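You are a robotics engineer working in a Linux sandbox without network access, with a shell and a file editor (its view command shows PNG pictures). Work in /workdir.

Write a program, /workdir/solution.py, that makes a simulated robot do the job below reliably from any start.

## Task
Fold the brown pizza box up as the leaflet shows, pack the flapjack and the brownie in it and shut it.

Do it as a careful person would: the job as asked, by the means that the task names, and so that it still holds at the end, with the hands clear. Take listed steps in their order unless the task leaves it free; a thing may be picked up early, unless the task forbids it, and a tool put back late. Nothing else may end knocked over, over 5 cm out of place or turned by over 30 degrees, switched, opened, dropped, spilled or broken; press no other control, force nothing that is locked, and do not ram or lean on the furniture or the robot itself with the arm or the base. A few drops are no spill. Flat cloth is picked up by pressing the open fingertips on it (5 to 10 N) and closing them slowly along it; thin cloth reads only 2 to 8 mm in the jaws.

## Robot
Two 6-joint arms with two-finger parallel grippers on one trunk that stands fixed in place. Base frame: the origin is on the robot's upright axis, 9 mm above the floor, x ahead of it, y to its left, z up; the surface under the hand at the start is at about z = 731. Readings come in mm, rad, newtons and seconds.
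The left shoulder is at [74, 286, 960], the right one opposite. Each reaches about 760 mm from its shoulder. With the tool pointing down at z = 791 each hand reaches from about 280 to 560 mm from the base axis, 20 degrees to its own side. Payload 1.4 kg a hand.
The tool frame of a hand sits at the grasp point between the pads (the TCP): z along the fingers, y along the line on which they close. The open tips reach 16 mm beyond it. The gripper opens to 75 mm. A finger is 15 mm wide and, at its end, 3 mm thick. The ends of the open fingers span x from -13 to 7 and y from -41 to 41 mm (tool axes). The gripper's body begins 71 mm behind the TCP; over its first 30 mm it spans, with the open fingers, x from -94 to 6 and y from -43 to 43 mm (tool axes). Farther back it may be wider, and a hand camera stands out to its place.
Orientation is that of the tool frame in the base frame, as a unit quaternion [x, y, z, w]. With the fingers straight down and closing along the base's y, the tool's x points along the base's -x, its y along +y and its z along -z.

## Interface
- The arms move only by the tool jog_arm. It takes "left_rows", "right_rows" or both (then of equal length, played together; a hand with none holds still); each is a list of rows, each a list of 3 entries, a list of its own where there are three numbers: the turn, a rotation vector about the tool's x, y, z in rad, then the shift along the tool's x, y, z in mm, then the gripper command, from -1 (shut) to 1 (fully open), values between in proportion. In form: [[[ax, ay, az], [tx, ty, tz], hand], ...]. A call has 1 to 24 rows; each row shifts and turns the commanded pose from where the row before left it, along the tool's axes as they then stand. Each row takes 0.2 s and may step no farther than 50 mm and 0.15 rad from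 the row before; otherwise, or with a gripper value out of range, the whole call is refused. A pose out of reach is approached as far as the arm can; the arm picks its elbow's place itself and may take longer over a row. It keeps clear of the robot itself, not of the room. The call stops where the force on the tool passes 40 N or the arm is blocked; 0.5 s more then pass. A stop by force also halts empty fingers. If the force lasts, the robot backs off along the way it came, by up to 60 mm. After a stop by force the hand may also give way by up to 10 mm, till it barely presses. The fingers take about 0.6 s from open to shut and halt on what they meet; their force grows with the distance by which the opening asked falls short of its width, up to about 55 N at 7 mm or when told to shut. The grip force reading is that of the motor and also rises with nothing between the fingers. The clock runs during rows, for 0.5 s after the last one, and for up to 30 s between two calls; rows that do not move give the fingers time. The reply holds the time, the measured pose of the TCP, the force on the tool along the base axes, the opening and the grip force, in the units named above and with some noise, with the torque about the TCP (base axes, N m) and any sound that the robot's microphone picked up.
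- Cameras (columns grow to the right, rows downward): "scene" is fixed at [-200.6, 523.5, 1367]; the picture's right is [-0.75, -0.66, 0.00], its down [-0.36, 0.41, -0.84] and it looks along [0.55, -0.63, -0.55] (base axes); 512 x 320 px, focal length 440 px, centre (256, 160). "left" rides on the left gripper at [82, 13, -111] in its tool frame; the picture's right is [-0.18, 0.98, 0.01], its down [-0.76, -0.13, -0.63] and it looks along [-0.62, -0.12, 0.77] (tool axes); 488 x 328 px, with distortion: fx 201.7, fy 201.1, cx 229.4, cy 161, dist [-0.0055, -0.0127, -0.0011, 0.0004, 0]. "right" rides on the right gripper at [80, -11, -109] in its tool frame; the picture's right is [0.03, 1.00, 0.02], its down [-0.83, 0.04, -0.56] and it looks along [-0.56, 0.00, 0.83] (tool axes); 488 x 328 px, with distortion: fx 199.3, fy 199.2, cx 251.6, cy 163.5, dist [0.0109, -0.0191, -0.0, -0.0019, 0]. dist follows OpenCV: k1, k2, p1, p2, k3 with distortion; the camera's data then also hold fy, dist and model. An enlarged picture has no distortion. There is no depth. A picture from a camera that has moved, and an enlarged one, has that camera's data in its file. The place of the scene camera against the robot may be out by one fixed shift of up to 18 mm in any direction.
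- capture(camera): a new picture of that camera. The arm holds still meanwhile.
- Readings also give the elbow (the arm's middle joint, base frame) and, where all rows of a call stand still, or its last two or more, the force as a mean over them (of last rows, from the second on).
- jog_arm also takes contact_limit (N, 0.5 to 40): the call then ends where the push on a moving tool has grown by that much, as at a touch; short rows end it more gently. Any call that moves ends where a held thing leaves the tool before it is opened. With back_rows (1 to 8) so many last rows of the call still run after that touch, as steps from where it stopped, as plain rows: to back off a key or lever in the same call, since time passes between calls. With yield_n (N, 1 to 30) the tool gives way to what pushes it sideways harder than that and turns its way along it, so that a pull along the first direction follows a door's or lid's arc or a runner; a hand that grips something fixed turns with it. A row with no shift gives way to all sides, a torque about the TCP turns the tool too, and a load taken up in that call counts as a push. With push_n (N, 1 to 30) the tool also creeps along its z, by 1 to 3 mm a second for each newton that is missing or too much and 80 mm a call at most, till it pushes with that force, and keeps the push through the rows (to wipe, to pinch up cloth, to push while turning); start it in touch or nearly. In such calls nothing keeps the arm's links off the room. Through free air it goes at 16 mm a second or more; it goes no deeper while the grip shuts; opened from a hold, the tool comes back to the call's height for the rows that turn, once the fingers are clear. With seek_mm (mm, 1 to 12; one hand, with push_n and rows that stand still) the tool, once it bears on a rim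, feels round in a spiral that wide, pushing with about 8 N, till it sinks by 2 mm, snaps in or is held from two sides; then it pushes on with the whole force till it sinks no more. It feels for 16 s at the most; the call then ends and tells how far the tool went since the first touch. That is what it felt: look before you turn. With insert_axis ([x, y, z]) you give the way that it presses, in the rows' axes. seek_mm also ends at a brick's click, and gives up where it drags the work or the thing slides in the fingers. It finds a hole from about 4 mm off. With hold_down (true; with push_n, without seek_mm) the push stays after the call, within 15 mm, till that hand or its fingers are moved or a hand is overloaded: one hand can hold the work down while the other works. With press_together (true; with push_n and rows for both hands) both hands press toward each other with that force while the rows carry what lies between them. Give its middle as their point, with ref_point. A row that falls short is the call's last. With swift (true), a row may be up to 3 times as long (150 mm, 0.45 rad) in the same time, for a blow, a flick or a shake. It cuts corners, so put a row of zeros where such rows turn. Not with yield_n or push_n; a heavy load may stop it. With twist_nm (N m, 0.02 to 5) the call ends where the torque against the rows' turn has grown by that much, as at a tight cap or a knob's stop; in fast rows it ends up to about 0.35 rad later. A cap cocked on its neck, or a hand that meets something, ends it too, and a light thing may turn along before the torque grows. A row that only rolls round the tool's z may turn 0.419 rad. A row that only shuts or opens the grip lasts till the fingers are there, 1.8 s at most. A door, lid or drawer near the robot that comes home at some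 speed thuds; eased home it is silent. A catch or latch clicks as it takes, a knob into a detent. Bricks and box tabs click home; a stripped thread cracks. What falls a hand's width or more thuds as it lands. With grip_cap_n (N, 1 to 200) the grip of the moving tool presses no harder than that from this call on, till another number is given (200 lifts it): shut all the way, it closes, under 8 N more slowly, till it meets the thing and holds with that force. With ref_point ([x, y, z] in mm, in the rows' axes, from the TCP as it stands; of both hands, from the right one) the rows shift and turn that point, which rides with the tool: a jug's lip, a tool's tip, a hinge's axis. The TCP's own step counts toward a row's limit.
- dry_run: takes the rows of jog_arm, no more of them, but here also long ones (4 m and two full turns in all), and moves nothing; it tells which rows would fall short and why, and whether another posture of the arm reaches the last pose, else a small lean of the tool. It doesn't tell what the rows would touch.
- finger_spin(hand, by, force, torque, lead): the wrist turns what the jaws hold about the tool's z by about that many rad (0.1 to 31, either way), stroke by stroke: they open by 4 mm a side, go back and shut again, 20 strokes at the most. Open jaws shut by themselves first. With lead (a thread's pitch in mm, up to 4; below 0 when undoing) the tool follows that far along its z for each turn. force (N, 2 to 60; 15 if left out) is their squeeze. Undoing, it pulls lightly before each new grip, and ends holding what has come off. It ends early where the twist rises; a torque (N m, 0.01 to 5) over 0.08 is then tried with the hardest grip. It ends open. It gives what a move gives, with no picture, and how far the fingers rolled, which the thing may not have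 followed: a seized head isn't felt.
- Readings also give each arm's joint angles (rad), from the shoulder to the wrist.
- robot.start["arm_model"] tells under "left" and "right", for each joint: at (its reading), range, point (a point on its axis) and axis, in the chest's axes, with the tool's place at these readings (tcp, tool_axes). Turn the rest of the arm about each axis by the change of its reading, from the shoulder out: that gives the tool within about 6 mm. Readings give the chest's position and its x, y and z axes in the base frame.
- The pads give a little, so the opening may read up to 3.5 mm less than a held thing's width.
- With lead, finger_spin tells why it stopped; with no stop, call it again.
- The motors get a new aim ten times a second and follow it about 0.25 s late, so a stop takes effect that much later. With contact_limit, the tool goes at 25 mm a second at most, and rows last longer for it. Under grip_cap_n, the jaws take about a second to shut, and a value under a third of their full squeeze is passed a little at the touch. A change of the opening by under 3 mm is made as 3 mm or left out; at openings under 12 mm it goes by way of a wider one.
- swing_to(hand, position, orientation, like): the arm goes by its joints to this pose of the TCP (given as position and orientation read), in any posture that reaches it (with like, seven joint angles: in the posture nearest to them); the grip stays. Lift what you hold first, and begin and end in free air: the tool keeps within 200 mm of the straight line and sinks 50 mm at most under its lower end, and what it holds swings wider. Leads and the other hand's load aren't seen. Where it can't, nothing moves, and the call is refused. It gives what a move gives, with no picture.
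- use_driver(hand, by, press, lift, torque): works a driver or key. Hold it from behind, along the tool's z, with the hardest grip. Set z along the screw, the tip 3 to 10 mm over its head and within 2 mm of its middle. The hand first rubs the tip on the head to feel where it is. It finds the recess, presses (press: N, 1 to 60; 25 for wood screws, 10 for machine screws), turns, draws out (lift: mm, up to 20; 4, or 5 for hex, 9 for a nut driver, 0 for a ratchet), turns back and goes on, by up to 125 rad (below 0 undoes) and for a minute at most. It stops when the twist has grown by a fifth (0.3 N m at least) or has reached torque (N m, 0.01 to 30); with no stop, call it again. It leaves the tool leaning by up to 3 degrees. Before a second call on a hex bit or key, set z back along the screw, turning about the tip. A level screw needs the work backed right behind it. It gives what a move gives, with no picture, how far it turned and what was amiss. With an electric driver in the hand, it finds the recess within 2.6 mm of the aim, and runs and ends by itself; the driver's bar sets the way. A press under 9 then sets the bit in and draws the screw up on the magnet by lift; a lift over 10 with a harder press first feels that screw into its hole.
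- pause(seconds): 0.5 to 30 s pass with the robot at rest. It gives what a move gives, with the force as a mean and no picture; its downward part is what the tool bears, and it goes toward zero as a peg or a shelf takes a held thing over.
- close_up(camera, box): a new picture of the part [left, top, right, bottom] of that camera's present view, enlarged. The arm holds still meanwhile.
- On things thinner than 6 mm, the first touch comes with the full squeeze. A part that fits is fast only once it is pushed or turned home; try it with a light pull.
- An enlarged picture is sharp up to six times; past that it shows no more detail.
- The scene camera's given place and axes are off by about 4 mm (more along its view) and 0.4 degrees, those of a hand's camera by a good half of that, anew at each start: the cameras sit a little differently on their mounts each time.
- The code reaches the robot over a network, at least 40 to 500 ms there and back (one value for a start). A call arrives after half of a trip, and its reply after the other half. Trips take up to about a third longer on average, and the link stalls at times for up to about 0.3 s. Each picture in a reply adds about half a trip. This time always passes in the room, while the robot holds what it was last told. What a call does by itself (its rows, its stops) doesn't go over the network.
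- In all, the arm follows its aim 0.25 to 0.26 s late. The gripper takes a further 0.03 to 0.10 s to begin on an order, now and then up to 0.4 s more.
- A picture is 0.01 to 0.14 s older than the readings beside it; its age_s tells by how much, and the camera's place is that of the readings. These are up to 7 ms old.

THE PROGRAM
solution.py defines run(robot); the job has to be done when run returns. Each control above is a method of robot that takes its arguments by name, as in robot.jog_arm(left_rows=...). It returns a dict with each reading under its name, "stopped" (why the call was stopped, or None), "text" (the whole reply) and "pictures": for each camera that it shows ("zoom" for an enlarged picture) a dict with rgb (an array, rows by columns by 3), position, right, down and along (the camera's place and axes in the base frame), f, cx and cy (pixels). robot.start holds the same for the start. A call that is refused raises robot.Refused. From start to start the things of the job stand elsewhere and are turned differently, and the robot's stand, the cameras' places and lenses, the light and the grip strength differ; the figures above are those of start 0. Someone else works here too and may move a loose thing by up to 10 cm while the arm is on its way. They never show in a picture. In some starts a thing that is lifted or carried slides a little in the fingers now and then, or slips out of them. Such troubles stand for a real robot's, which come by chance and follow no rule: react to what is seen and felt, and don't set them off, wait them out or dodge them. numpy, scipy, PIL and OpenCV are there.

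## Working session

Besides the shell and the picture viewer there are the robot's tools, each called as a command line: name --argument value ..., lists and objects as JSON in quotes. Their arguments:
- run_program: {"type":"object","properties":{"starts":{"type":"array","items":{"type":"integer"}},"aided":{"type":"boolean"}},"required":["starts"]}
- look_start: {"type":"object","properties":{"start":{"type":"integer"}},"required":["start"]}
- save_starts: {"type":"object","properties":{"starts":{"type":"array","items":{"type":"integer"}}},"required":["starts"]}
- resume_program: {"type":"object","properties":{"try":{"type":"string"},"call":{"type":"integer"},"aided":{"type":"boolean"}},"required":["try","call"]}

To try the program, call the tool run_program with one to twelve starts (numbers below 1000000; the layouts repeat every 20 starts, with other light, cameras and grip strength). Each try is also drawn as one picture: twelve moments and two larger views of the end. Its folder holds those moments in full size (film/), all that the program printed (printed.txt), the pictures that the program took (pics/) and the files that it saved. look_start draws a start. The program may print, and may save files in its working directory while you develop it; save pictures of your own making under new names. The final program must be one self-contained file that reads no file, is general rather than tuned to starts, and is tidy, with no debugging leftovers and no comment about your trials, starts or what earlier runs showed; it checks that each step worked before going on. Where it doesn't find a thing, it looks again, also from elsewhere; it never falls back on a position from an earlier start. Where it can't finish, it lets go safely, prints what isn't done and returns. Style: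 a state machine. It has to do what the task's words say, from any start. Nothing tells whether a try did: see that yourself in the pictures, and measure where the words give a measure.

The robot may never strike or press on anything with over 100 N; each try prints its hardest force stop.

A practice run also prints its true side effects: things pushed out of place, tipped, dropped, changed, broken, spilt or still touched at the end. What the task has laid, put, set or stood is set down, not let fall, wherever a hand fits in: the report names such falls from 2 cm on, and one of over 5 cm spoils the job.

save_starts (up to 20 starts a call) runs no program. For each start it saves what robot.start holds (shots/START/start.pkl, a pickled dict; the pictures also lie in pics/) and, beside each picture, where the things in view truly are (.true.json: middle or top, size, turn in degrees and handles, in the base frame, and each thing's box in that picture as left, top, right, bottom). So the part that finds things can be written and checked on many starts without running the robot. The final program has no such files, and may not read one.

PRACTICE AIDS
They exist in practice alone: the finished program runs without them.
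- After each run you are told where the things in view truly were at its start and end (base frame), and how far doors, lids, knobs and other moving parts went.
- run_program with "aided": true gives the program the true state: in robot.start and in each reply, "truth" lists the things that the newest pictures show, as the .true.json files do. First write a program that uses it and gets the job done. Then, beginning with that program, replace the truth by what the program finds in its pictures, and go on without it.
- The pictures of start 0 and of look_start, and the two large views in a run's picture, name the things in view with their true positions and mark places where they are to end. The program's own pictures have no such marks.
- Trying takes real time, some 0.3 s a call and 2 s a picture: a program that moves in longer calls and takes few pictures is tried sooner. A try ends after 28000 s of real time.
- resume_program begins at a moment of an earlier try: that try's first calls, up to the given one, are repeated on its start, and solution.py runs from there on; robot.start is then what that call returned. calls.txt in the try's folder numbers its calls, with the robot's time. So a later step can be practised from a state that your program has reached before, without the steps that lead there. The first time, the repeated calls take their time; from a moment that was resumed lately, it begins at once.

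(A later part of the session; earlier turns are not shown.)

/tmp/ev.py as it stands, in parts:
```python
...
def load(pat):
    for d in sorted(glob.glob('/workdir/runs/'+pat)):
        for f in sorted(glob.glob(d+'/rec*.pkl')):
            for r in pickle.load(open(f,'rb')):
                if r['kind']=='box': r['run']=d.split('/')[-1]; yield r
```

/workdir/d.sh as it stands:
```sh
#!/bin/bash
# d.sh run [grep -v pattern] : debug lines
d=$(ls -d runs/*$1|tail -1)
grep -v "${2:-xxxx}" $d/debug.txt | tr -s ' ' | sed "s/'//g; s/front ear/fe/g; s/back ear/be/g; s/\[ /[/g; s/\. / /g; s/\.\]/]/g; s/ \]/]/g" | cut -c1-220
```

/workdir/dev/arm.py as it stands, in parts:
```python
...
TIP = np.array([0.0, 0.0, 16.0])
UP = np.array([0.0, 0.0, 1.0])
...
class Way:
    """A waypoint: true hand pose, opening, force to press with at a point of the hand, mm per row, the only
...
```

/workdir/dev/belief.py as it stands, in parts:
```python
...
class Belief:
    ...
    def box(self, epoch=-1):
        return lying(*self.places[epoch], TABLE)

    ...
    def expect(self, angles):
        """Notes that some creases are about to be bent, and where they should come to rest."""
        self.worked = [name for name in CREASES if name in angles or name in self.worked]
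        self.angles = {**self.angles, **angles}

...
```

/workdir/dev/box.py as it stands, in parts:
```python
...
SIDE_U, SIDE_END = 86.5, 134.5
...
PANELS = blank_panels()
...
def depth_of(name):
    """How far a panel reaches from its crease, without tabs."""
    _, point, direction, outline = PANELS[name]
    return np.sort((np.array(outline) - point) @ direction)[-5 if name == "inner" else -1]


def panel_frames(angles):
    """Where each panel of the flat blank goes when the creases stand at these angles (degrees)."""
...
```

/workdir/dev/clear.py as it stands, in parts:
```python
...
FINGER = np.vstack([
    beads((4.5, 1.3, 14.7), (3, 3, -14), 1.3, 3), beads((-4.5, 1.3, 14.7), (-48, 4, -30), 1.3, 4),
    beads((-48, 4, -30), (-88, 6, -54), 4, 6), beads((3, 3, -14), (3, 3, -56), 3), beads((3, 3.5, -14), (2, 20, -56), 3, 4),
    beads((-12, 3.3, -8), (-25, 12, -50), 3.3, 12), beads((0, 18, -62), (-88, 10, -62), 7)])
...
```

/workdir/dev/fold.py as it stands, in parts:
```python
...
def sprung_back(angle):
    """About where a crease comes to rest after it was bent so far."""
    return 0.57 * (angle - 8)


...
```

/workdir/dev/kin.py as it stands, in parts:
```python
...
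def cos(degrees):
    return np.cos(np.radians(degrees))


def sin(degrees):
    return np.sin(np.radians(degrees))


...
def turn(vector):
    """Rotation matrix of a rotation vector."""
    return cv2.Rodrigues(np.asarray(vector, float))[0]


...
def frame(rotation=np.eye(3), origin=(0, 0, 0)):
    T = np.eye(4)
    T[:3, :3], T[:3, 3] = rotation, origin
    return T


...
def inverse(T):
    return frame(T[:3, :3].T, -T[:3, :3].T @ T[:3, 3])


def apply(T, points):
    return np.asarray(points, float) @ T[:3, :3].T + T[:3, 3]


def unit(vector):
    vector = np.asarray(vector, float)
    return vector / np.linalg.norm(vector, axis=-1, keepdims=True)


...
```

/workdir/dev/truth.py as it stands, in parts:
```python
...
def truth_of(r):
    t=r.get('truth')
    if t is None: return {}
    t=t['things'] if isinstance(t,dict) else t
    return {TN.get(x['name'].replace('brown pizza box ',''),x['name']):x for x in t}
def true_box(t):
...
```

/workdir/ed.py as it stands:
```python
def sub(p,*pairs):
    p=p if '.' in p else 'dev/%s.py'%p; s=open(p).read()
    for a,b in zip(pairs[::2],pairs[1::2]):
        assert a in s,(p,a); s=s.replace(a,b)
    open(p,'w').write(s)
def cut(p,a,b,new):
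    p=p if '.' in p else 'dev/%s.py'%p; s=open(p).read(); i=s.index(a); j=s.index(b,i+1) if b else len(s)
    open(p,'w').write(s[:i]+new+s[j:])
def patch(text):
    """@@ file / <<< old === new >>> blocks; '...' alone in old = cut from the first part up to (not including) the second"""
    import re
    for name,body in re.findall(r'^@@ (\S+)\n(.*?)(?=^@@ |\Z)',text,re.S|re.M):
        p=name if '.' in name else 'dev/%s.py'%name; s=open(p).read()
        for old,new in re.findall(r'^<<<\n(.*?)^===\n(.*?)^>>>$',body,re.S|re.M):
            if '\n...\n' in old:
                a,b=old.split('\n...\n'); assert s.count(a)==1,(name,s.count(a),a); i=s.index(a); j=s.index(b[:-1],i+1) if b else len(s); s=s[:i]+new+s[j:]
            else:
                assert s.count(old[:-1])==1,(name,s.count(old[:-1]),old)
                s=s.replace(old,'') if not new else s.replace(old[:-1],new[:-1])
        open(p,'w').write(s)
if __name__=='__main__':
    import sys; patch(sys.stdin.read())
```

```bash
cd /workdir && cat dev/look.py dev/belief.py
```

```text
from rig import *  #DEV
from itertools import islice

DOWNWARD = np.diag([1.0, -1.0, -1.0])
SIGHT = np.array([-0.3, 0.0, 0.954])        # from a hand's camera into the free part of its picture
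BOARD = 10.0
APEXES = np.array([[5.2, -38.6, 15.0], [5.2, 38.6, 15.0]])


def take_picture(rig, arm):
    return prepare(rig.robot.capture(camera=arm.side)["pictures"][arm.side])


def viewpoints(rig, arm, target, distance, slants=(0, 20)):
    """Joint angles at which a hand has room and sees a point, the upright ones first."""
    parked = arm_spheres(rig.other(arm), PARKED, FULL_OPEN)
    inward = unit((arm.chain.points[0] - target) * [1, 1, 0])
    for lean, slant, heading in product((0, 20, 40), slants, sorted(range(0, 360, 30), key=lambda h: abs(h - 180))):
        R = (turn(np.radians(lean) * np.cross(UP, inward)) @ turn([0, 0, np.radians(heading)])
             @ turn([0, np.radians(slant), 0]) @ DOWNWARD)
        q = arm.joints_for(frame(R, target - R @ (arm.lens[:3, 3] + distance * SIGHT)))
        if max((R @ SIGHT)[2], R[2, 2]) < -0.72 and arm.chain.margin(q) > 0.15:
            spheres = arm_spheres(arm, q, FULL_OPEN)
            if not rig.cramp(spheres) and sphere_gap(spheres, parked) > 70:
                yield q


def view(rig, arm, q):
    """A picture from these joint angles, with the other arm out of the way."""
    rig.park(rig.other(arm))
    rig.travel(arm, q)
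    return take_picture(rig, arm)


def overviews(rig, arm, spots, distance):
    """Pictures from high above some places on the table."""
    for spot in spots:
        q = next(viewpoints(rig, arm, np.array([*spot, TABLE]), distance, (0, -15)), None)
        if q is not None:
            yield view(rig, arm, q)


def find_box(rig):
    """Searches the whole work place for the box as far as it has been folded."""
    for arm, spots in ((rig.right, [(340, -210), (400, -120), (330, -330)]), (rig.left, [(350, 0)])):
        for picture in overviews(rig, arm, spots, 400):
            camera = arm.pose() @ arm.lens
            known = set(PANELS) - set(carried_by(rig.worked))
            ends = folded(visible_lines(rig.angles, np.array([-100, -60, 380.0]), known), rig.angles)
            places = search(picture, camera, ends[::1 + len(ends) // 100] + TABLE * UP, np.arange(200, 560, 8.0),
                            np.arange(-370, 60, 8.0), np.radians(np.arange(-64, 65, 2.0)), 6)
            rig.box_moved(6, 0.03, places[0])
            rig.box_moved(3, 0.01, max(places, key=lambda at: (rig.measure(arm, picture, at)[0].match - 0.3).sum()))
            if rig.take_in(arm, picture) is not None:
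                return
    raise Trouble("the box is not to be seen")


def clarity(rig, eye):
    """How well the angles of the creases that were worked on would show to an eye."""
    lines = visible_lines(rig.angles, eye, carried_by(rig.worked))
    rays = unit(folded(lines, rig.angles) - eye)
    sideways = unit(np.cross(rays[:, 0], rays[:, 1]))
    moved = [unit(folded(lines, {**rig.angles, name: rig.angles[name] + 1}) - eye) for name in rig.worked]
    slopes = np.einsum("nj,cnkj->cn", sideways, moved)
    return np.linalg.slogdet(np.eye(len(slopes)) + 1e6 * slopes @ slopes.T)[1] / len(slopes)


def close_views(rig, arm):
    """Views of the creases that were worked on, from places that lie well apart across them."""
    frames, names = panel_frames(rig.angles), rig.worked or ["floor"]
    target = 0.8 * np.mean([apply(frames[name], [*np.mean(PANELS[name][3], 0), 0]) for name in names], 0)
    axis = frames[names[0]][:3, :3] @ np.cross([*PANELS[names[0]][2], 0], UP) if rig.worked else UP
    joints = list(viewpoints(rig, arm, apply(rig.box(), target), 250))
    eyes = np.array([apply(inverse(rig.box()) @ arm.corrected(q), arm.lens[:3, 3]) for q in joints])
    merits = [(clarity(rig, eye) if rig.worked else 0) - 0.3 * np.abs(q - arm.q).max() for q, eye in zip(joints, eyes)]
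    apart = np.full(len(joints), 220.0 if rig.worked else 100.0)
    for _ in joints[:4]:
        best = np.argmax(merits + 5 * np.log(apart + 1))
        apart = np.minimum(apart, np.linalg.norm(np.cross(eyes - eyes[best], axis), axis=1))
        picture = view(rig, arm, joints[best])
        camera = rig.take_in(arm, picture)
        if camera is not None:
            yield picture, line_marks(picture), camera


def inspect(rig, arm):
    """Measures where the box now is, and the angles of its creases."""
    rig.box_moved(5, 0.035)
    views = list(islice(close_views(rig, arm), 2))
    if len(views) < 2:
        find_box(rig)
        views = list(islice(close_views(rig, arm), 2))
    if not views:
        raise Trouble("the box's shape is not to be made out")
    rig.angles = find_shape(views, rig.angles, rig.worked)
    shape_report(rig, views)  #DEV
    rig.worked = []


def approach(rig, arm, way):
    """Takes a hand over a waypoint, and makes sure from there that the box still is where it was."""
    was = rig.box()
    rig.hover(arm, way)
    if rig.take_in(arm, take_picture(rig, arm)) is None:
        inspect(rig, arm)
        if np.abs(twist(inverse(was) @ rig.box()) * [0, 0, 150, 1, 1, 0]).max() > 8:
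            raise Trouble("the box has been moved")
        rig.hover(arm, way)


def fingertip_picture(rig, arm):
    whole = rig.robot.start["pictures"][arm.side]
    pixels = to_pixels(whole, apply(inverse(arm.lens), APEXES))
    size = np.array(whole["rgb"].shape[1::-1])
    part = np.r_[np.clip(pixels.min(0) - 22, 0, size - 40), np.clip(pixels.max(0) + 22, 40, size)]
    return rig.robot.close_up(camera=arm.side, box=part.astype(int).tolist())["pictures"]["zoom"]


def find_lens(arm, pictures):
    """The camera's place on the hand, by where enlarged pictures on different grounds show the open fingertips."""
    ys, zs = np.arange(-9, 9, 0.1), np.arange(9, -12, -0.1)
    rays = []
    for tip in APEXES:
        grid = apply(inverse(arm.mount), tip + np.stack(np.broadcast_arrays(0, ys[None], zs[:, None]), -1))
        red = np.max([cv2.remap(p["rgb"][..., 0], to_pixels(p, grid).astype(np.float32), None, cv2.INTER_LINEAR)
                      for p in pictures], 0)
        low, high = np.percentile(red[-30:], 8), np.median(red[:60])
        labels, _ = ndimage.label(red < (low + high) / 2)
        finger = labels == labels[-1, red[-1].argmin()]
        top = finger.any(1).argmax()
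        if high < 1.8 * low + 10 or not 5 < top < len(zs) - 30 or finger[top + 12].sum() > 50:
            return None
        rays.append(unit(tip + [0, ys[finger[top + 12]].mean(), zs[top]] - arm.mount[:3, 3]))
    square = [np.eye(3) - np.outer(ray, ray) for ray in rays]
    lens = np.linalg.solve(sum(square) + 0.02 * np.eye(3),
                           sum(A @ tip for A, tip in zip(square, APEXES)) + 0.02 * arm.mount[:3, 3])
    debug("lens", arm.side, lens - arm.mount[:3, 3])  #DEV
    return lens if np.linalg.norm(lens - arm.mount[:3, 3]) < 9 else None


def calibrate(rig, arm):
    """Learns an arm's errors by looking at the blank, each time from where the hand's pose is least sure."""
    def doubt(q):
        H = rig.predict(arm, q, np.zeros(6), len(rig.places) - 1)[1] * np.c_[[60, 60, 60, 1, 1, 1]]
        return np.trace(H @ rig.covariance @ H.T)

    def views(distance):
        spots = apply(rig.box(), [(0, v, 0) for v in ((70, -50, -190) if arm is rig.right else (150, 50, -60))])
        return [q for spot in spots for q in viewpoints(rig, arm, spot, distance, (-15, 10))]

    def next_view(choice):
        rig.travel(arm, choice.pop(int(np.argmax([doubt(q) for q in choice]))))

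    def look():
        if rig.take_in(arm, take_picture(rig, arm)) is None:
            find_box(rig)
            rig.park(rig.other(arm))

    rig.park(rig.other(arm))
    far, tips, lens = views(270), [], None
    while lens is None and len(tips) < 5:
        next_view(far)
        tips.append(fingertip_picture(rig, arm))
        look()
        lens = find_lens(arm, tips[-2:]) if len(tips) > 1 else None
    if lens is not None:
        for sight in rig.sights:
            if sight[0] is arm:
                sight[4][:] = sight[4] @ frame(origin=arm.lens[:3, 3] - lens)
        arm.lens[:3, 3] = lens
    near = views(215)
    for _ in range(4):
        next_view(near)
        look()


def largest_patch(mask, xs, ys, height, inset=0.0):
    """The block that stands on the table over the largest patch in a top view, if there is a large one."""
    labels, _ = ndimage.label(ndimage.binary_closing(ndimage.binary_opening(mask, iterations=2), iterations=4))
    i, j = np.nonzero(labels == 1 + np.bincount(labels.ravel(), minlength=2)[1:].argmax())
    if len(i) < 500:
        return None
    middle, size, yaw = cv2.minAreaRect(np.c_[xs[i], ys[j]].astype(np.float32))
    return Block(lying(*middle, np.radians(yaw), TABLE), np.r_[np.divide(size, 2) - inset, height])


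def find_board(rig):
    """The block that the board fills with the bars on it."""
    xs, ys = np.arange(170, 680, 4.0), np.arange(-120, 480, 4.0)
    for picture in overviews(rig, rig.left, [(370, 160), (460, 200), (300, 250), (400, 60), (420, 330)], 400):
        red = top_view(picture, redness(picture), rig.left.pose() @ rig.left.lens, frame(origin=(TABLE + BOARD) * UP), xs, ys)
        record(rig, picture, rig.left.pose() @ rig.left.lens, kind='board')  #DEV
        board = largest_patch(red < -0.15, xs, ys, BOARD + BAR[2])
        if board:
            return board
    raise Trouble("the board with the bars is not to be seen")


def find_leaflet(picture, camera):
    """The block behind the leaning leaflet, by the foot and the left edge of its white page."""
    xs, ys, yaws = np.arange(420, 720, 4.0), np.arange(-440, -120, 4.0), np.radians(np.arange(-30, 31, 2.0))
    upward, warm = np.array([0.5, 0, 0.866]), redness(picture, BLUE)
    pairs = ([((-7, -s, 0), 8 * upward - (0, s, 0)) for s in np.linspace(10, 280, 14)]
             + [(s * upward + (0, 6, 0), s * upward - (0, 6, 0)) for s in np.linspace(10, 110, 7)])

    def contrast(yaw, pair):
        off, on = (top_view(picture, warm, camera, frame(origin=apply(lying(0, 0, yaw, TABLE), p)), xs, ys) for p in pair)
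        return np.clip(off - on, -0.05, 0.25)

    scores = np.array([np.mean([contrast(yaw, pair) for pair in pairs], 0) for yaw in yaws])
    k, i, j = np.unravel_index(ndimage.gaussian_filter(scores, 0.7).argmax(), scores.shape)
    debug("leaflet", xs[i], ys[j], round(np.degrees(yaws[k])), scores[k, i, j].round(2))  #DEV
    half = np.array([60, 210, 153])
    pose = lying(xs[i], ys[j], yaws[k], TABLE) @ frame(turn([0, np.pi / 6, 0])) @ frame(origin=half * [1, -1, 1])
    return Block(pose, half) if scores[k, i, j] > 0.09 else None


def find_things(rig):
    """What stands round the box: beyond it the leaflet and the yellow cloth, if they are near, and the board."""
    picture = next(overviews(rig, rig.right, [(560, -260), (500, -260)], 400))
    camera = rig.right.pose() @ rig.right.lens
    record(rig, picture, camera, kind='things')  #DEV
    xs, ys = np.arange(420, 760, 4.0), np.arange(-300, 140, 4.0)
    yellow = top_view(picture, redness(picture, BLUE), camera, frame(origin=(TABLE + 10) * UP), xs, ys)
    table, most = np.percentile(yellow, (45, 97))
    things = {"cloth": largest_patch(yellow > table + max(0.42 * (most - table), 0.15), xs, ys, 45, 14),
              "leaflet": find_leaflet(picture, camera), "board": find_board(rig)}
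    return {name: block for name, block in things.items() if block}
from arm import *  #DEV
from see import *  #DEV

TABLE = 740.0       # the table's height by definition; the true one shows in the arms' fitted errors
JITTER = np.diag([0.002] * 3 + [0.5] * 3) ** 2


class Belief:
    """What is known of the box and of the arms' errors; every sight of the box improves both."""

    def __init__(self, start):
        self.left, self.right = self.arms = Arm("left", start), Arm("right", start)
        self.angles, self.worked = dict.fromkeys(CREASES, 0.0), []
        self.places, self.drifts, self.sights = [np.zeros(3)], [(np.zeros(3), np.array([500, 500, 3.0]))], []
        self.covariance = np.diag(np.r_[ERROR_SPREAD, ERROR_SPREAD, 0, 0, 0] ** 2)

    def box(self, epoch=-1):
        return lying(*self.places[epoch], TABLE)

    def box_moved(self, by_mm, by_rad, to=None):
        """Notes that the box may now be so far from where it was, or from where it was taken to."""
        self.places.append(np.array(self.places[-1] if to is None else to, float))
        spread = np.array([by_mm, by_mm, by_rad])
        self.drifts.append((self.places[-1] - self.places[-2], 3 * spread))
        grow = np.eye(len(self.covariance))
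        grow = np.vstack([grow, grow[-3:]])
        self.covariance = grow @ self.covariance @ grow.T
        self.covariance[-3:, -3:] += np.diag(spread ** 2)

    def expect(self, angles):
        """Notes that some creases are about to be bent, and where they should come to rest."""
        self.worked = [name for name in CREASES if name in angles or name in self.worked]
        self.angles = {**self.angles, **angles}

    def predict(self, arm, q, strain, epoch):
        """Hand pose in the box's axes, and its change (hand axes) with every unknown."""
        T, slopes = arm.corrected(q, strain, slopes=True)
        B, count = self.box(epoch), len(ERROR_MEAN)
        H = np.zeros((6, len(self.covariance)))
        first = count * self.arms.index(arm)
        H[:, first:first + count] = slopes
        back, first = T[:3, :3].T, 2 * count + 3 * epoch
        H[3:, first:first + 2] = -back[:, :2]
        H[:, first + 2] = -np.r_[back[:, 2], back @ np.cross([0, 0, 1], T[:3, 3] - B[:3, 3])]
        return inverse(B) @ T, H

    def adjust(self):
        """Fits the arms' errors and the box's places to all sights so far."""
        count, size = len(ERROR_MEAN), len(self.covariance)
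        links = np.eye(size)
        links[2 * count + 3:, 2 * count:-3] -= np.eye(size - 2 * count - 3)
        mean = np.concatenate([ERROR_MEAN, ERROR_MEAN] + [d[0] for d in self.drifts])
        weight = np.concatenate([ERROR_SPREAD, ERROR_SPREAD] + [d[1] for d in self.drifts]) ** -2.0
        for sweep in range(4):
            x = np.concatenate([self.left.errors, self.right.errors] + self.places)
            normal, pull = links.T * weight @ links, links.T * weight @ (mean - links @ x)
            for arm, q, strain, epoch, seen, information in self.sights:
                T, H = self.predict(arm, q, strain, epoch)
                miss = twist(inverse(T) @ seen)
                trust = H.T @ information / (1 + (miss @ information @ miss / 20 if sweep > 1 else 0))
                normal, pull = normal + trust @ H, pull + trust @ miss
            self.covariance = np.linalg.inv(normal)
            x = x + self.covariance @ pull
            self.left.errors, self.right.errors = x[:count], x[count:2 * count]
            self.places = list(x[2 * count:].reshape(-1, 3))

    def measure(self, arm, picture, place=None):
        """Fits the box to a picture from a hand's camera, starting where it should be or at another place."""
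        T, H = self.predict(arm, arm.q, arm.strain(), len(self.places) - 1)
        prior = 2 * H @ self.covariance @ H.T + 9 * JITTER
        if place is not None:
            T = inverse(lying(*place, TABLE)) @ self.box() @ T
        record(self, picture, T, arm.lens, prior, self.angles, self.worked)  #DEV
        return fit_box(picture, T, arm.lens, prior, self.angles, self.worked), T, prior

    def take_in(self, arm, picture):
        """Learns from a picture. If it shows the box, gives the camera's pose in the box's axes."""
        fit, T, prior = self.measure(arm, picture)
        report(self, arm, picture, fit)  #DEV
        if len(fit.match) < 16 or fit.match.mean() < 0.38 or fit.weakest < 0.28:
            return None
        if fit.shift @ np.linalg.solve(prior, fit.shift) > 8:
            self.box_moved(8, 0.04)
        gained = np.linalg.inv(fit.covariance) - 0.9 * np.linalg.inv(prior)
        shift = np.linalg.solve(gained, np.linalg.solve(fit.covariance, fit.shift))
        self.sights.append((arm, arm.q, arm.strain(), len(self.places) - 1, T @ shifted(shift),
                            np.linalg.inv(np.linalg.inv(gained) + JITTER)))
        self.adjust()
        return T @ shifted(fit.shift) @ arm.lens
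```

```bash
cd /workdir && python3 ed.py <<'E'
@@ fold
<<<
    CAP, GENTLE = getattr(rig, 'variant', (13, 0))  #DEV
===
>>>
<<<
grip_cap_n=CAP)
===
grip_cap_n=13)
>>>
<<<
        if GENTLE:
...
        for more in (0.7
===
>>>
<<<
((9, 7), (15, 7), (22, 7), (to_angle, 14)):
===
((9, 9), (15, 10), (22, 12), (to_angle, 17)):
>>>
<<<
arm.width > span - closed + 1, angle
===
arm.width > span - closed + 3, angle
>>>
<<<
name, (CAP, GENTLE), *log
===
name, *log
>>>
<<<
            return rig.expect({name: sprung_back(to_angle)})
===
            return rig.expect({name: 18})
>>>
E
sed -n '/^def pry_up/,/^def bend_over/p' dev/fold.py | sed -n 18,50p; ./d.sh 064_start40 "follow\|look\|reset\|lens" | cut -c1-220 | sed -n '/== ears/,$p' | head -70
```

```text
        return 0.5 + stance.axes()[:3, 2] @ arm.torque / (28 * arm.width)

    stance = rig.choose(arm, plan, stances(rig, name, (0,) if name == "inner" else (0, -25, 25)))
    rig.expect({name: rig.angles[name]})
    for lean in (2.4, 3.0, 1.8, 2.4):
        approach(rig, arm, plan(stance)[0])
        rig.go(arm, standing(stance, 8, lean, step=12), grip_cap_n=13)
        rig.trim(arm, 1.2)
        rig.go(arm, standing(stance, 0, lean, step=3), standing(stance, 0, lean, 28))
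        log = ['%.2f' % outer_share()]  #DEV
        rig.go(arm, standing(stance, 0, lean, 28, opening=FULL_OPEN - 14), rest=3)
        span = arm.width
        log += [gauge(rig, arm, stance), '%.2f' % outer_share()]  #DEV
        for more in (0.7, 1.3, 1.9, 2.5):
            rig.go(arm, standing(stance, 0, lean + more, 28, span, span - 0.7), rest=2)
            log += ['%.2f' % outer_share()]  #DEV
            if outer_share() > 0.85:
                break
        log += [gauge(rig, arm, stance), '|']  #DEV
        rig.go(arm, standing(stance, 0, lean + more, 28, span, depth - 2, 100), rest=3)
        span = arm.width
        log += [gauge(rig, arm, stance), '%.2f' % outer_share()]  #DEV
        held = span > depth + 1
        for angle, closed in ((9, 9), (15, 10), (22, 12), (to_angle, 17)):
            if held:
                rig.go(arm, rolled(stance, angle, span, closed))
                held, reached = arm.width > span - closed + 3, angle
                log += [gauge(rig, arm, stance)]  #DEV
        if span > depth + 1:
            rig.go(arm, rolled(stance, 0.55 * reached, span, 7), rolled(stance, 0.55 * reached, span, -3, (0, -4)))
        rig.lift_off(arm)
        rig.box_moved(4, 0.02, rig.places[-1] + 4 * stance.axes()[:3, 0])
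        debug("pry", name, *log, "rest", watch(rig))  #DEV
[504] == ears 1 t=1047
[504] ! choose ((90, 0), ((0, 80), 65, 15, 1)) 0.7
[535] ear be+ 4
[549] seen [381 -157 -2] be+ 4(4)
[549] == ears 2 t=1126
[549] ! choose ((-90, 26), ((0, 55), 65, 0, 1)) 1.0
[576] ear be+ 7
[594] seen [380 -157 -2] be+ 5(4)
[594] == ears 3 t=1202
[594] ! choose ((90, -10), ((0, 55), 65, 15, 1)) 1.1
[617] ear be+ 154
[633] seen [381 -157 -2] side+ 73(73) be+ 88(88)
[633] == ears 4 t=1268
[633] ! choose ((120, 0), ((0, 80), 65, 0, 1)) 0.4
[654] ear be- 135
[670] seen [380 -156 -1] side- 78(78) be- 78(78)
[670] == ears 5 t=1338
[670] ! place tuck_ear [380 -156 -1] None 14.0 31
[670] ! choose None 17.0
[670] ! TROUBLE the hands have no room to work [ears, work, tuck_ear, take_stand, choose_both, settle]
[670] == ears 6 t=1338
[680] seen [380 -157 -2] 
[680] ! place tuck_ear [380 -157 -2] None 14.0 31
[680] ! choose None 17.0
[680] ! TROUBLE the hands have no room to work [ears, work, tuck_ear, take_stand, choose_both, settle]
[680] == ears 7 t=1379
[690] seen [381 -157 -2] 
[690] ! place tuck_ear [381 -157 -2] None 11.0 31
[690] ! choose ((90, 26), ((0, -80), -180, 0, -1)) 14.0
[721] ear fe+ 165
[735] seen [380 -156 -2] fe+ 98(95)
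[735] == ears 8 t=1514
[735] ! choose ((90, 26), ((0, -55), -140, 0, -1)) 1.0
[762] ear fe- 146
[778] seen [380 -157 -2] fe- 85(86)
[778] == ears 9 t=1583
[779] == front_wall 1 t=1583
[779] ! choose ((inner, 0, 0, 1, 4.1), ((0, -30), -40, 0, 1)) 0.1
[802] loaded 0 0 -0 71 77 95 86 box [10 0 -0] tilt 0 tip [-0.5 163.3 2.2] err [-0.5 -5.1 0.5] F [-7 16 9] w 48.6
[832] seen [381 -158 -2] front 6(0) top -9(-0) inner -5(0) fe+ 100(95)
[832] == front_wall 2 t=1665
[832] ! choose ((inner, 0, 0, 1, 5.5), ((-20, -30), -40, 0, 1)) 0.3
[849] loaded 0 -0 0 71 77 95 86 box [9 0 0] tilt 0 tip [3.8 163 3.2] err [3.8 -5.4 0.9] F [-6 17 8] w 48.6
[881] seen [379 -159 -2] front 6(0) top -9(-0) inner -5(-0) fe+ 100(95)
[881] == front_wall 3 t=1750
[881] ! choose ((inner, 0, -10, 1, 5.5), ((0, -60), -65, 15, -1)) 1.3
[904] loaded 0 -0 -0 71 77 95 86 box [10 0 0] tilt 0 tip [3.9 164.4 3.7] err [-1 -4.1 0.6] F [-2 11 11] w 48.3
[934] seen [381 -159 -2] front 6(0) top -9(0) inner -5(0) fe+ 101(95)
[934] == front_wall 4 t=1842
[934] ! choose ((inner, 0, -10, 1, 4.1), ((0, -60), -115, 30, -1)) 1.5
[957] loaded 0 0 0 71 77 95 86 box [10 0 0] tilt 0 tip [7.6 162.6 3.9] err [2.7 -5.8 1.3] F [-3 15 9] w 48.6
[991] seen [382 -160 -2] front 7(0) top -9(-0) inner -7(0) fe+ 100(95) be- 85(77)
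[991] == front_wall 5 t=1937
[991] ! choose ((inner, 0, -40, 1, 4.1), ((0, -30), -180, 0, -1)) 1.9
[1010] loaded 0 -0 0 71 77 95 86 box [9 0 0] tilt 0 tip [2.2 163.2 5.8] err [-1.6 -5.5 0.9] F [-2 11 12] w 48.6
[1025] ! dry left hand would fall short: row 1 (row 1: the arm would meet the other arm; short by 4.0 mm and 0.017 rad; no clear posture reaches the last pose from 14
[1041] seen [382 -161 -2] front 6(-0) top 8(0) inner -21(0) fe+ 101(95) be- 83(77)
[1041] == front_wall 6 t=2022
[1041] ! choose ((inner, 0, -40, 1, 5.5), ((-20, -30), -180, 0, -1)) 2.1
[1064] loaded 0 0 0 71 77 95 86 box [9 0 0] tilt 0 tip [1.1 162.1 6.7] err [-2.7 -6.6 1.2] F [-4 15 14] w 48.8
[1071] ! dry left hand would fall short: row 2 (row 2: the arm would meet the other arm; short by 4.0 mm and 0.0 rad; no clear posture reaches the last pose from h 14
[1087] seen [381 -161 -2] front 6(0) top -9(0) inner -5(1) fe+ 100(95)
[1087] == front_wall 7 t=2104
[1087] ! choose ((inner, 0, -20, 1, 5.5), ((0, -60), -140, 30, -1)) 2.1
[1104] loaded 0 0 0 71 77 95 86 box [10 1 0] tilt 0 tip [4 164.1 4.8] err [-0.7 -4.5 0.8] F [-3 12 11] w 48.6
[1132] seen [382 -160 -2] front 6(0) top -9(0) inner -5(0) fe+ 101(95)
[1132] == front_wall 8 t=2186
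[1132] ! choose ((inner, 0, -20, 1, 4.1), ((-20, -30), -115, 38, -1)) 2.3
[1137] end t=2206 wall=3602 cpu=248
```

```bash
cd /workdir && cat /tmp/c2.py; cat dev/truth.py; cat dev/clear.py | head -40; ls runs/064_start40 | head -60 | tr '\n' ' '
```

```text
import pickle,sys,glob,numpy as np
from scipy.spatial.transform import Rotation as Ro
np.set_printoptions(precision=1,suppress=True)
d=glob.glob('runs/'+sys.argv[1])[0]; L=pickle.load(open(d+'/log.pkl','rb')); side=sys.argv[4] if len(sys.argv)>4 else 'right'; base=int(sys.argv[5]) if len(sys.argv)>5 else 0
for i in range(int(sys.argv[2]),int(sys.argv[3])+1):
    n,k,r=L[i-base]
    if n!='jog_arm' and n!='pause': continue
    R=Ro.from_quat(r[side+'_orientation']).as_matrix()
    print(i,len(k.get(side+'_rows',[])),np.array(r[side+'_position']),'lean %.1f'%np.degrees(np.arcsin(R[2,1])),'F',np.array(r[side+'_wrist_force']),'T',(np.array(r[side+'_torque'])*100).round(),r[side+'_gripper_width'],r[side+'_gripper_force'])
from box import *  #DEV
from scipy.optimize import least_squares
TN={'brown pizza box':'floor','front wall':'front','wall top':'top','inner wall':'inner','back wall':'back','lid':'lid','lid flap':'flap'}
for a,b in (('left','+'),('right','-')):
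    TN.update({a+' side':'side'+b,a+' front ear':'front ear'+b,a+' back ear':'back ear'+b,a+' lid wing':'wing'+b})
def truth_of(r):
    t=r.get('truth')
    if t is None: return {}
    t=t['things'] if isinstance(t,dict) else t
    return {TN.get(x['name'].replace('brown pizza box ',''),x['name']):x for x in t}
def true_box(t):
    b=t['floor']; ang={n:x['now'] for n,x in t.items() if 'now' in x}
    F=panel_frames(ang)
    piv={'wing+':(WING_U,-226.3),'wing-':(-WING_U,-226.3)}
    ok=[n for n in ang if PANELS[n][0]=='floor' or (PANELS[n][0] in ang and (PANELS[PANELS[n][0]][0] in ang or PANELS[PANELS[n][0]][0]=='floor'))]
    A=np.array([[0,0,1.5]]+[apply(F[n],[*piv.get(n,PANELS[n][1]),1.5]) for n in ok]);B=np.array([b['centre']]+[t[n]['pivot'] for n in ok])
    y0=np.radians(b['yaw']-180)
    f=lambda x:np.r_[(apply(frame(turn([0,0,x[3]]),x[:3]),A)-B).ravel(),(x[3]-y0)*50]
    x=least_squares(f,[*b['centre'],y0]).x
    return frame(turn([0,0,x[3]]),x[:3]),ang
from box import *  #DEV
from scipy.spatial.distance import cdist
from collections import namedtuple

Block = namedtuple("Block", "pose half")
TRUNK = [Block(frame(origin=(0, 0, 840)), (150, 440, 25)),
         Block(frame(origin=(70, 300, 920)), (25, 25, 65)), Block(frame(origin=(70, -300, 920)), (25, 25, 65))]


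def beads(a, b, radius_a, radius_b=None):
    """Spheres (x, y, z, radius) in a row from a to b."""
    radius_b = radius_a if radius_b is None else radius_b
    count = int(np.linalg.norm(np.subtract(b, a)) / (0.5 * (radius_a + radius_b) + 3)) + 2
    return np.linspace([*a, radius_a], [*b, radius_b], count)


FINGER = np.vstack([
    beads((4.5, 1.3, 14.7), (3, 3, -14), 1.3, 3), beads((-4.5, 1.3, 14.7), (-48, 4, -30), 1.3, 4),
    beads((-48, 4, -30), (-88, 6, -54), 4, 6), beads((3, 3, -14), (3, 3, -56), 3), beads((3, 3.5, -14), (2, 20, -56), 3, 4),
    beads((-12, 3.3, -8), (-25, 12, -50), 3.3, 12), beads((0, 18, -62), (-88, 10, -62), 7)])
PALM = np.vstack([beads((x, -33, -80), (x, 33, -80), 14) for x in (-7, -32, -57, -82)]
                 + [beads((-44, 0, -110), (-44, 0, -175), 31)])


def arm_spheres(arm, q, opening):
    """The fingers, and the rest of the hand and arm, as spheres at these joint readings."""
    T, chain = arm.corrected(q), arm.chain
    lens = arm.lens[:3, 3] - 11 * arm.lens[:3, 2]
    finger = FINGER + [0, opening / 2, 0, 0]
    hand = np.vstack([finger, finger * [1, -1, 1, 1], PALM, beads((-15, 0, lens[2]), lens, 6), [[*lens, 17]]])
    hand[:, :3] = apply(T, hand[:, :3])
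    moved = chain.links(q)
    elbow, wrist, motor = (apply(moved[j], chain.points[j]) + arm.errors[3:6] for j in (2, 3, 4))
    motor += moved[4][:3, :3] @ [-20, 0, 0]
    return np.vstack([hand, beads(elbow, wrist, 42), [[*motor, 38]]])


def panel_gaps(spheres, frames):
    """For each panel, the distance from it of each sphere (box axes)."""
    gaps = {}
calls.txt debug.txt ears_504.ck ears_549.ck ears_594.ck ears_633.ck ears_670.ck ears_680.ck ears_735.ck ears_778.ck film film.png front_wall_1041.ck front_wall_1087.ck front_wall_1132.ck front_wall_779.ck front_wall_832.ck front_wall_881.ck front_wall_934.ck front_wall_991.ck log.pkl pics printed.txt rec00.pkl rec01.pkl rec02.pkl rec03.pkl rec04.pkl rec05.pkl rec06.pkl rec07.pkl sides_117.ck sides_174.ck sides_203.ck sides_246.ck sides_291.ck sides_330.ck sides_385.ck sides_440.ck sides_503.ck sides_74.ck sn0074.jpg sn0504.jpg sn0779.jpg solution.py 
```

```bash
cd /workdir && cat > /tmp/ear.py <<'E'
import sys,pickle; sys.path.insert(0,'dev')
from truth import *
from scipy.spatial.transform import Rotation as Ro
np.set_printoptions(precision=1,suppress=True,linewidth=200)
L=pickle.load(open('runs/%s/log.pkl'%sys.argv[1],'rb')); a,b=int(sys.argv[2]),int(sys.argv[3]); side=sys.argv[4]; names=sys.argv[5].split(','); base=int(sys.argv[6]) if len(sys.argv)>6 else 0
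for i in range(a,b+1):
    n,k,r=L[i-base]
    if n!='jog_arm' or side+'_rows' not in k: continue
    t=truth_of(r)
    if 'floor' not in t: print(i,'-'); continue
    B,ang=true_box(t)
    T=frame(Ro.from_quat(r[side+'_orientation']).as_matrix(),r[side+'_position'])
    print(i,len(k[side+'_rows']),apply(inverse(B)@T,(0,0,16)),[round(ang.get(n,np.nan)) if n in ang else None for n in names],'F',B[:3,:3].T@r[side+'_wrist_force'],r[side+'_gripper_width'],B[:3,3])
E
python3 /tmp/ear.py 064_start40 504 537 right "back ear+,side+"; echo; python3 /tmp/ear.py 064_start40 594 620 right "back ear+,side+"
```

```text
506 24 [-10.7 -70.2 120.4] [-1, 82] F [-7.8  0.  -1.1] 0.0 [ 391.3 -155.9  731.4]
508 24 [ 113.  -116.5   85.5] [-1, 82] F [-10.1   1.1  -0.6] 0.0 [ 391.4 -155.9  731.4]
515 9 [ 114.9 -117.9   26. ] [-1, 82] F [-0.5  0.7  2.9] 0.0 [ 391.2 -156.   731.4]
517 2 [ 115.1 -117.6   24.7] [-1, 82] F [0.1 0.3 2.1] 0.0 [ 391.2 -156.   731.4]
519 2 [ 112.6 -117.5   22.7] [-1, 82] F [1.  0.9 3.2] 0.0 [ 391.2 -156.   731.4]
521 2 [ 113.7 -118.5   23.8] [-1, 82] F [ 6.   1.  -1.5] 0.0 [ 391.2 -156.   731.4]
523 24 [ 78.  -70.2  37. ] [4, 107] F [-4.9 -4.   1.8] 0.0 [ 391.2 -156.   731.4]
525 2 [ 78.5 -64.1  36.4] [4, 106] F [-6.8 -2.3  1.9] 0.0 [ 391.3 -156.   731.3]
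527 2 [ 76.2 -60.7  33.8] [4, 110] F [-0.5 -1.5  3.1] 0.0 [ 391.2 -156.   731.4]
529 2 [ 76.  -60.4  33.7] [4, 110] F [ 1.8 -2.1  3.5] 0.0 [ 391.2 -156.   731.4]
531 2 [ 75.7 -60.3  33.2] [4, 110] F [ 0.3 -2.3  3.4] 0.0 [ 391.2 -156.   731.4]
533 2 [ 75.5 -60.1  33. ] [4, 111] F [-0.1 -1.6  4.4] 0.0 [ 391.2 -156.   731.4]
535 2 [ 75.4 -60.1  32.9] [4, 111] F [ 1.  -2.5  4.1] 0.0 [ 391.2 -156.   731.4]
537 9 [ 76.4 -88.2  37.1] [4, 110] F [ 8.5  0.3 -2.1] 0.0 [ 390.6 -156.2  731.5]

596 11 [ 111.2 -119.7   87.5] [4, 82] F [-9.1  2.9  0.1] 0.0 [ 390.5 -155.7  731.4]
603 9 [ 114.1 -120.5   24.8] [4, 82] F [1.5 0.1 2.3] 0.0 [ 390.5 -156.   731.4]
605 2 [ 112.6 -120.9   22.7] [4, 82] F [0.7 0.9 2.8] 0.0 [ 390.5 -156.   731.4]
607 2 [ 111.1 -121.2   21.2] [4, 82] F [-0.1  1.   2.3] 0.0 [ 390.5 -156.   731.4]
609 2 [ 111.8 -122.1   22.6] [4, 82] F [-9.5  1.9  1.7] 0.0 [ 390.5 -156.   731.4]
611 24 [ 67.8 -62.2  30.6] [142, 74] F [-7.3 -1.3  1.9] 0.0 [ 390.4 -156.1  731.3]
613 2 [ 70.1 -58.2  30.7] [147, 74] F [-8.4 -1.5  2.4] 0.0 [ 390.4 -156.1  731.3]
615 2 [ 73.8 -56.4  30.2] [153, 73] F [-7.2 -1.6  2.1] 0.0 [ 390.4 -156.1  731.3]
617 2 [ 73.6 -54.1  30.4] [154, 73] F [ 7.1 -1.2 -1.7] 0.0 [ 390.4 -156.1  731.3]
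619 9 [ 54.2 -84.1  32.8] [107, 73] F [ 8.3  0.5 -3.4] 0.0 [ 390.4 -156.1  731.3]
```

```bash
cd /workdir && python3 ed.py <<'E'
@@ fold
<<<
    """Shut fingertips against the outer face of an ear that stands on its side wall."""
...
    return Way(rig.box() @ frame(R, tip + lift
===
    """Shut fingertips against the outer face of an ear: low and far out, or its side wall would fold instead."""
    _, (u, v), (_, end), _ = PANELS[name]
    T = panel_frames({**rig.angles, name: angle})[name]
    z = -cos(tilt) * UP - sin(tilt) * np.array([cos(heading), sin(heading), 0])
    y = unit(np.cross(z, [cos(heading), sin(heading), 0]))
    R = turn([0, 0.12 * np.sign(u) * cos(angle), 0]) @ np.c_[np.cross(y, z), y, z]
    offsets = (FINGER[:, :3] - TIP) * [1, 0, 1] @ R.T
    reach = (offsets @ T[:3, 2])[offsets[:, 2] < 26].max() + 4
    tip = apply(T, [np.sign(u) * (SIDE_U + 16), v + end * (depth_of(name) - 12), -reach])
>>>
E
export OMP_NUM_THREADS=1; cat feas.py | head -60; (time python3 feas.py be+ be- > /tmp/f1.txt) 2>&1 | grep real & python3 feas.py fe+ fe- > /tmp/f2.txt; wait; cat /tmp/f1.txt /tmp/f2.txt
```

```text
"""feasibility maps: feas.py step..."""
from mock import *
import itertools
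VERB[0]=0
S={'side+':80,'side-':80}; EARS={e+' ear'+k:78 for e in('front','back') for k in '+-'}; LK={**S,**EARS,**g['LOCKED']}; W={**LK,'wing+':94,'wing-':94}; ALL={**W,'flap':60}
def bend(n,to):
    def f(r): r.angles[n]=28; g['bend_over'](r,n,*g['GRIPS'][n],to,0)
    return f
pry=lambda n:lambda r:g['pry_up'](r,n,52 if n=='inner' else 42)
ear=lambda n:lambda r:g['tuck_ear'](r,n,r.left if 'front' in n else r.right,150)
def front(r): r.angles.update(top=15,inner=18); g['raise_front'](r)
def back(r): g['lift_lid'](r); g['raise_back'](r)
STEPS={'side+':({},bend('side+',147)),'side-':({'side+':80},bend('side-',147)),'be+':(S,ear('back ear+')),'be-':(S,ear('back ear-')),
 'fe+':({**S,'back ear+':78,'back ear-':78},ear('front ear+')),'fe-':({**S,**EARS,'front ear-':0},ear('front ear-')),'front':({**S,**EARS},front),
 'lock':({**S,**EARS,'front':58,'top':20,'inner':22},g['roll_and_lock']),'wing+':(LK,bend('wing+',165)),'wing-':({**LK,'wing+':94},bend('wing-',165)),'flap':(W,bend('flap',132)),
 'back':(ALL,back),'shut':({**ALL,'back':33,'lid':22},g['shut_lid'])}
for n in ('side+','side-','wing+','wing-','flap'): STEPS['p'+n]=(STEPS[n][0],pry(n))
STEPS['pfront']=(STEPS['front'][0],pry('inner'))
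for n in '+-': STEPS['st'+n]=(STEPS['lock'][0],lambda r,n=n:g['straighten'](r,'side'+n))
def test(step,x,y,yaw):
    m=Mock(9); r=g['Rig'](m); put(r,x,y,np.radians(yaw)); r.angles.update(STEPS[step][0]); LACK[:]=[0]; WORST[:]=[]
    for a in r.arms: a.q=g['PARKED'].copy(); a.let_be()
    try: STEPS[step][1](r)
    except g['Trouble'] as e:
        if VERB[0]: print(e)
        return '  - '
    w=np.min(WORST,0); return '%3.0f%s'%(max(LACK),'h' if w[0]<8 else 't' if w[1]<32 else 'm' if w[2]<.02 else ' ')
if __name__=='__main__':
  if sys.argv[1]=='one': VERB[0]=2; print(test(sys.argv[2],*map(float,sys.argv[3:6]))); sys.exit()
  xs=(335,350,365,380,395); yaws=eval(os.environ.get('YAW','(-12,0,12)'))
  for step in sys.argv[1:]:
    ys=(-50,-80,-95,-110) if any(k in step for k in('lock','wing','flap','back','shut','st')) else (-120,-160,-200,-230)
    print(step,'x',xs,'yaw',yaws)
    for y in ys: print('%5d'%y,' |'.join(''.join(test(step,x,y,a) for x in xs) for a in yaws),flush=True)
real	1m32.560s
be+ x (335, 350, 365, 380, 395) yaw (-12, 0, 12)
 -120   1   1   1   1   1  |  1   1   1   1   1  |  1   1   1   1   1 
 -160   1   1   1   1   1  |  1   1   1   1   1  |  0   0   1   1   1 
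 -200   1   1   1   1   1  |  1   1   1   1   1  |  0   0   0   0   1 
 -230   1   1   1   1   1  |  1   1   1   1   1  |  0   1   1   1   1 
be- x (335, 350, 365, 380, 395) yaw (-12, 0, 12)
 -120   -   -   -  14t  1  |  -   -   0   0   0  |  0   0   0   0   0 
 -160   -   -   -  13t  1  |  -   -   1   1   1  |  0   0   0   0   1 
 -200   -   -   -  13t  1  |  -   -   1   1   1  |  1   1   1   1   1 
 -230   -   -   -  13t  1  |  -   -   2   1   1  |  1   1   1   1   1 
fe+ x (335, 350, 365, 380, 395) yaw (-12, 0, 12)
 -120   1   1   1   2   2  |  1   1   1   1   1  |  1   1   1   1   1 
 -160   1   2   2   -   -  |  1   1   1   1   2  |  1   1   1   1   1 
 -200   2   3   -   -   -  |  2   1   2   2   2  |  1   1   1   1   2 
 -230   -   -   -   -   -  |  2   2   2   2   -  |  1   1   2   2   2 
fe- x (335, 350, 365, 380, 395) yaw (-12, 0, 12)
 -120   2   2   2   1   1  |  -   -   2   2   1  |  -   -   -   -   2 
 -160   2   2   2   1   1  |  -   -   2   2   2  |  -   -   -   -   2 
 -200   2   2   2   1   2  |  -   -   2   2   2  |  -   -   -   -   2 
 -230   2   2   2   2   2  |  -   -   2   2   2  |  -   -   -   -   2 
```

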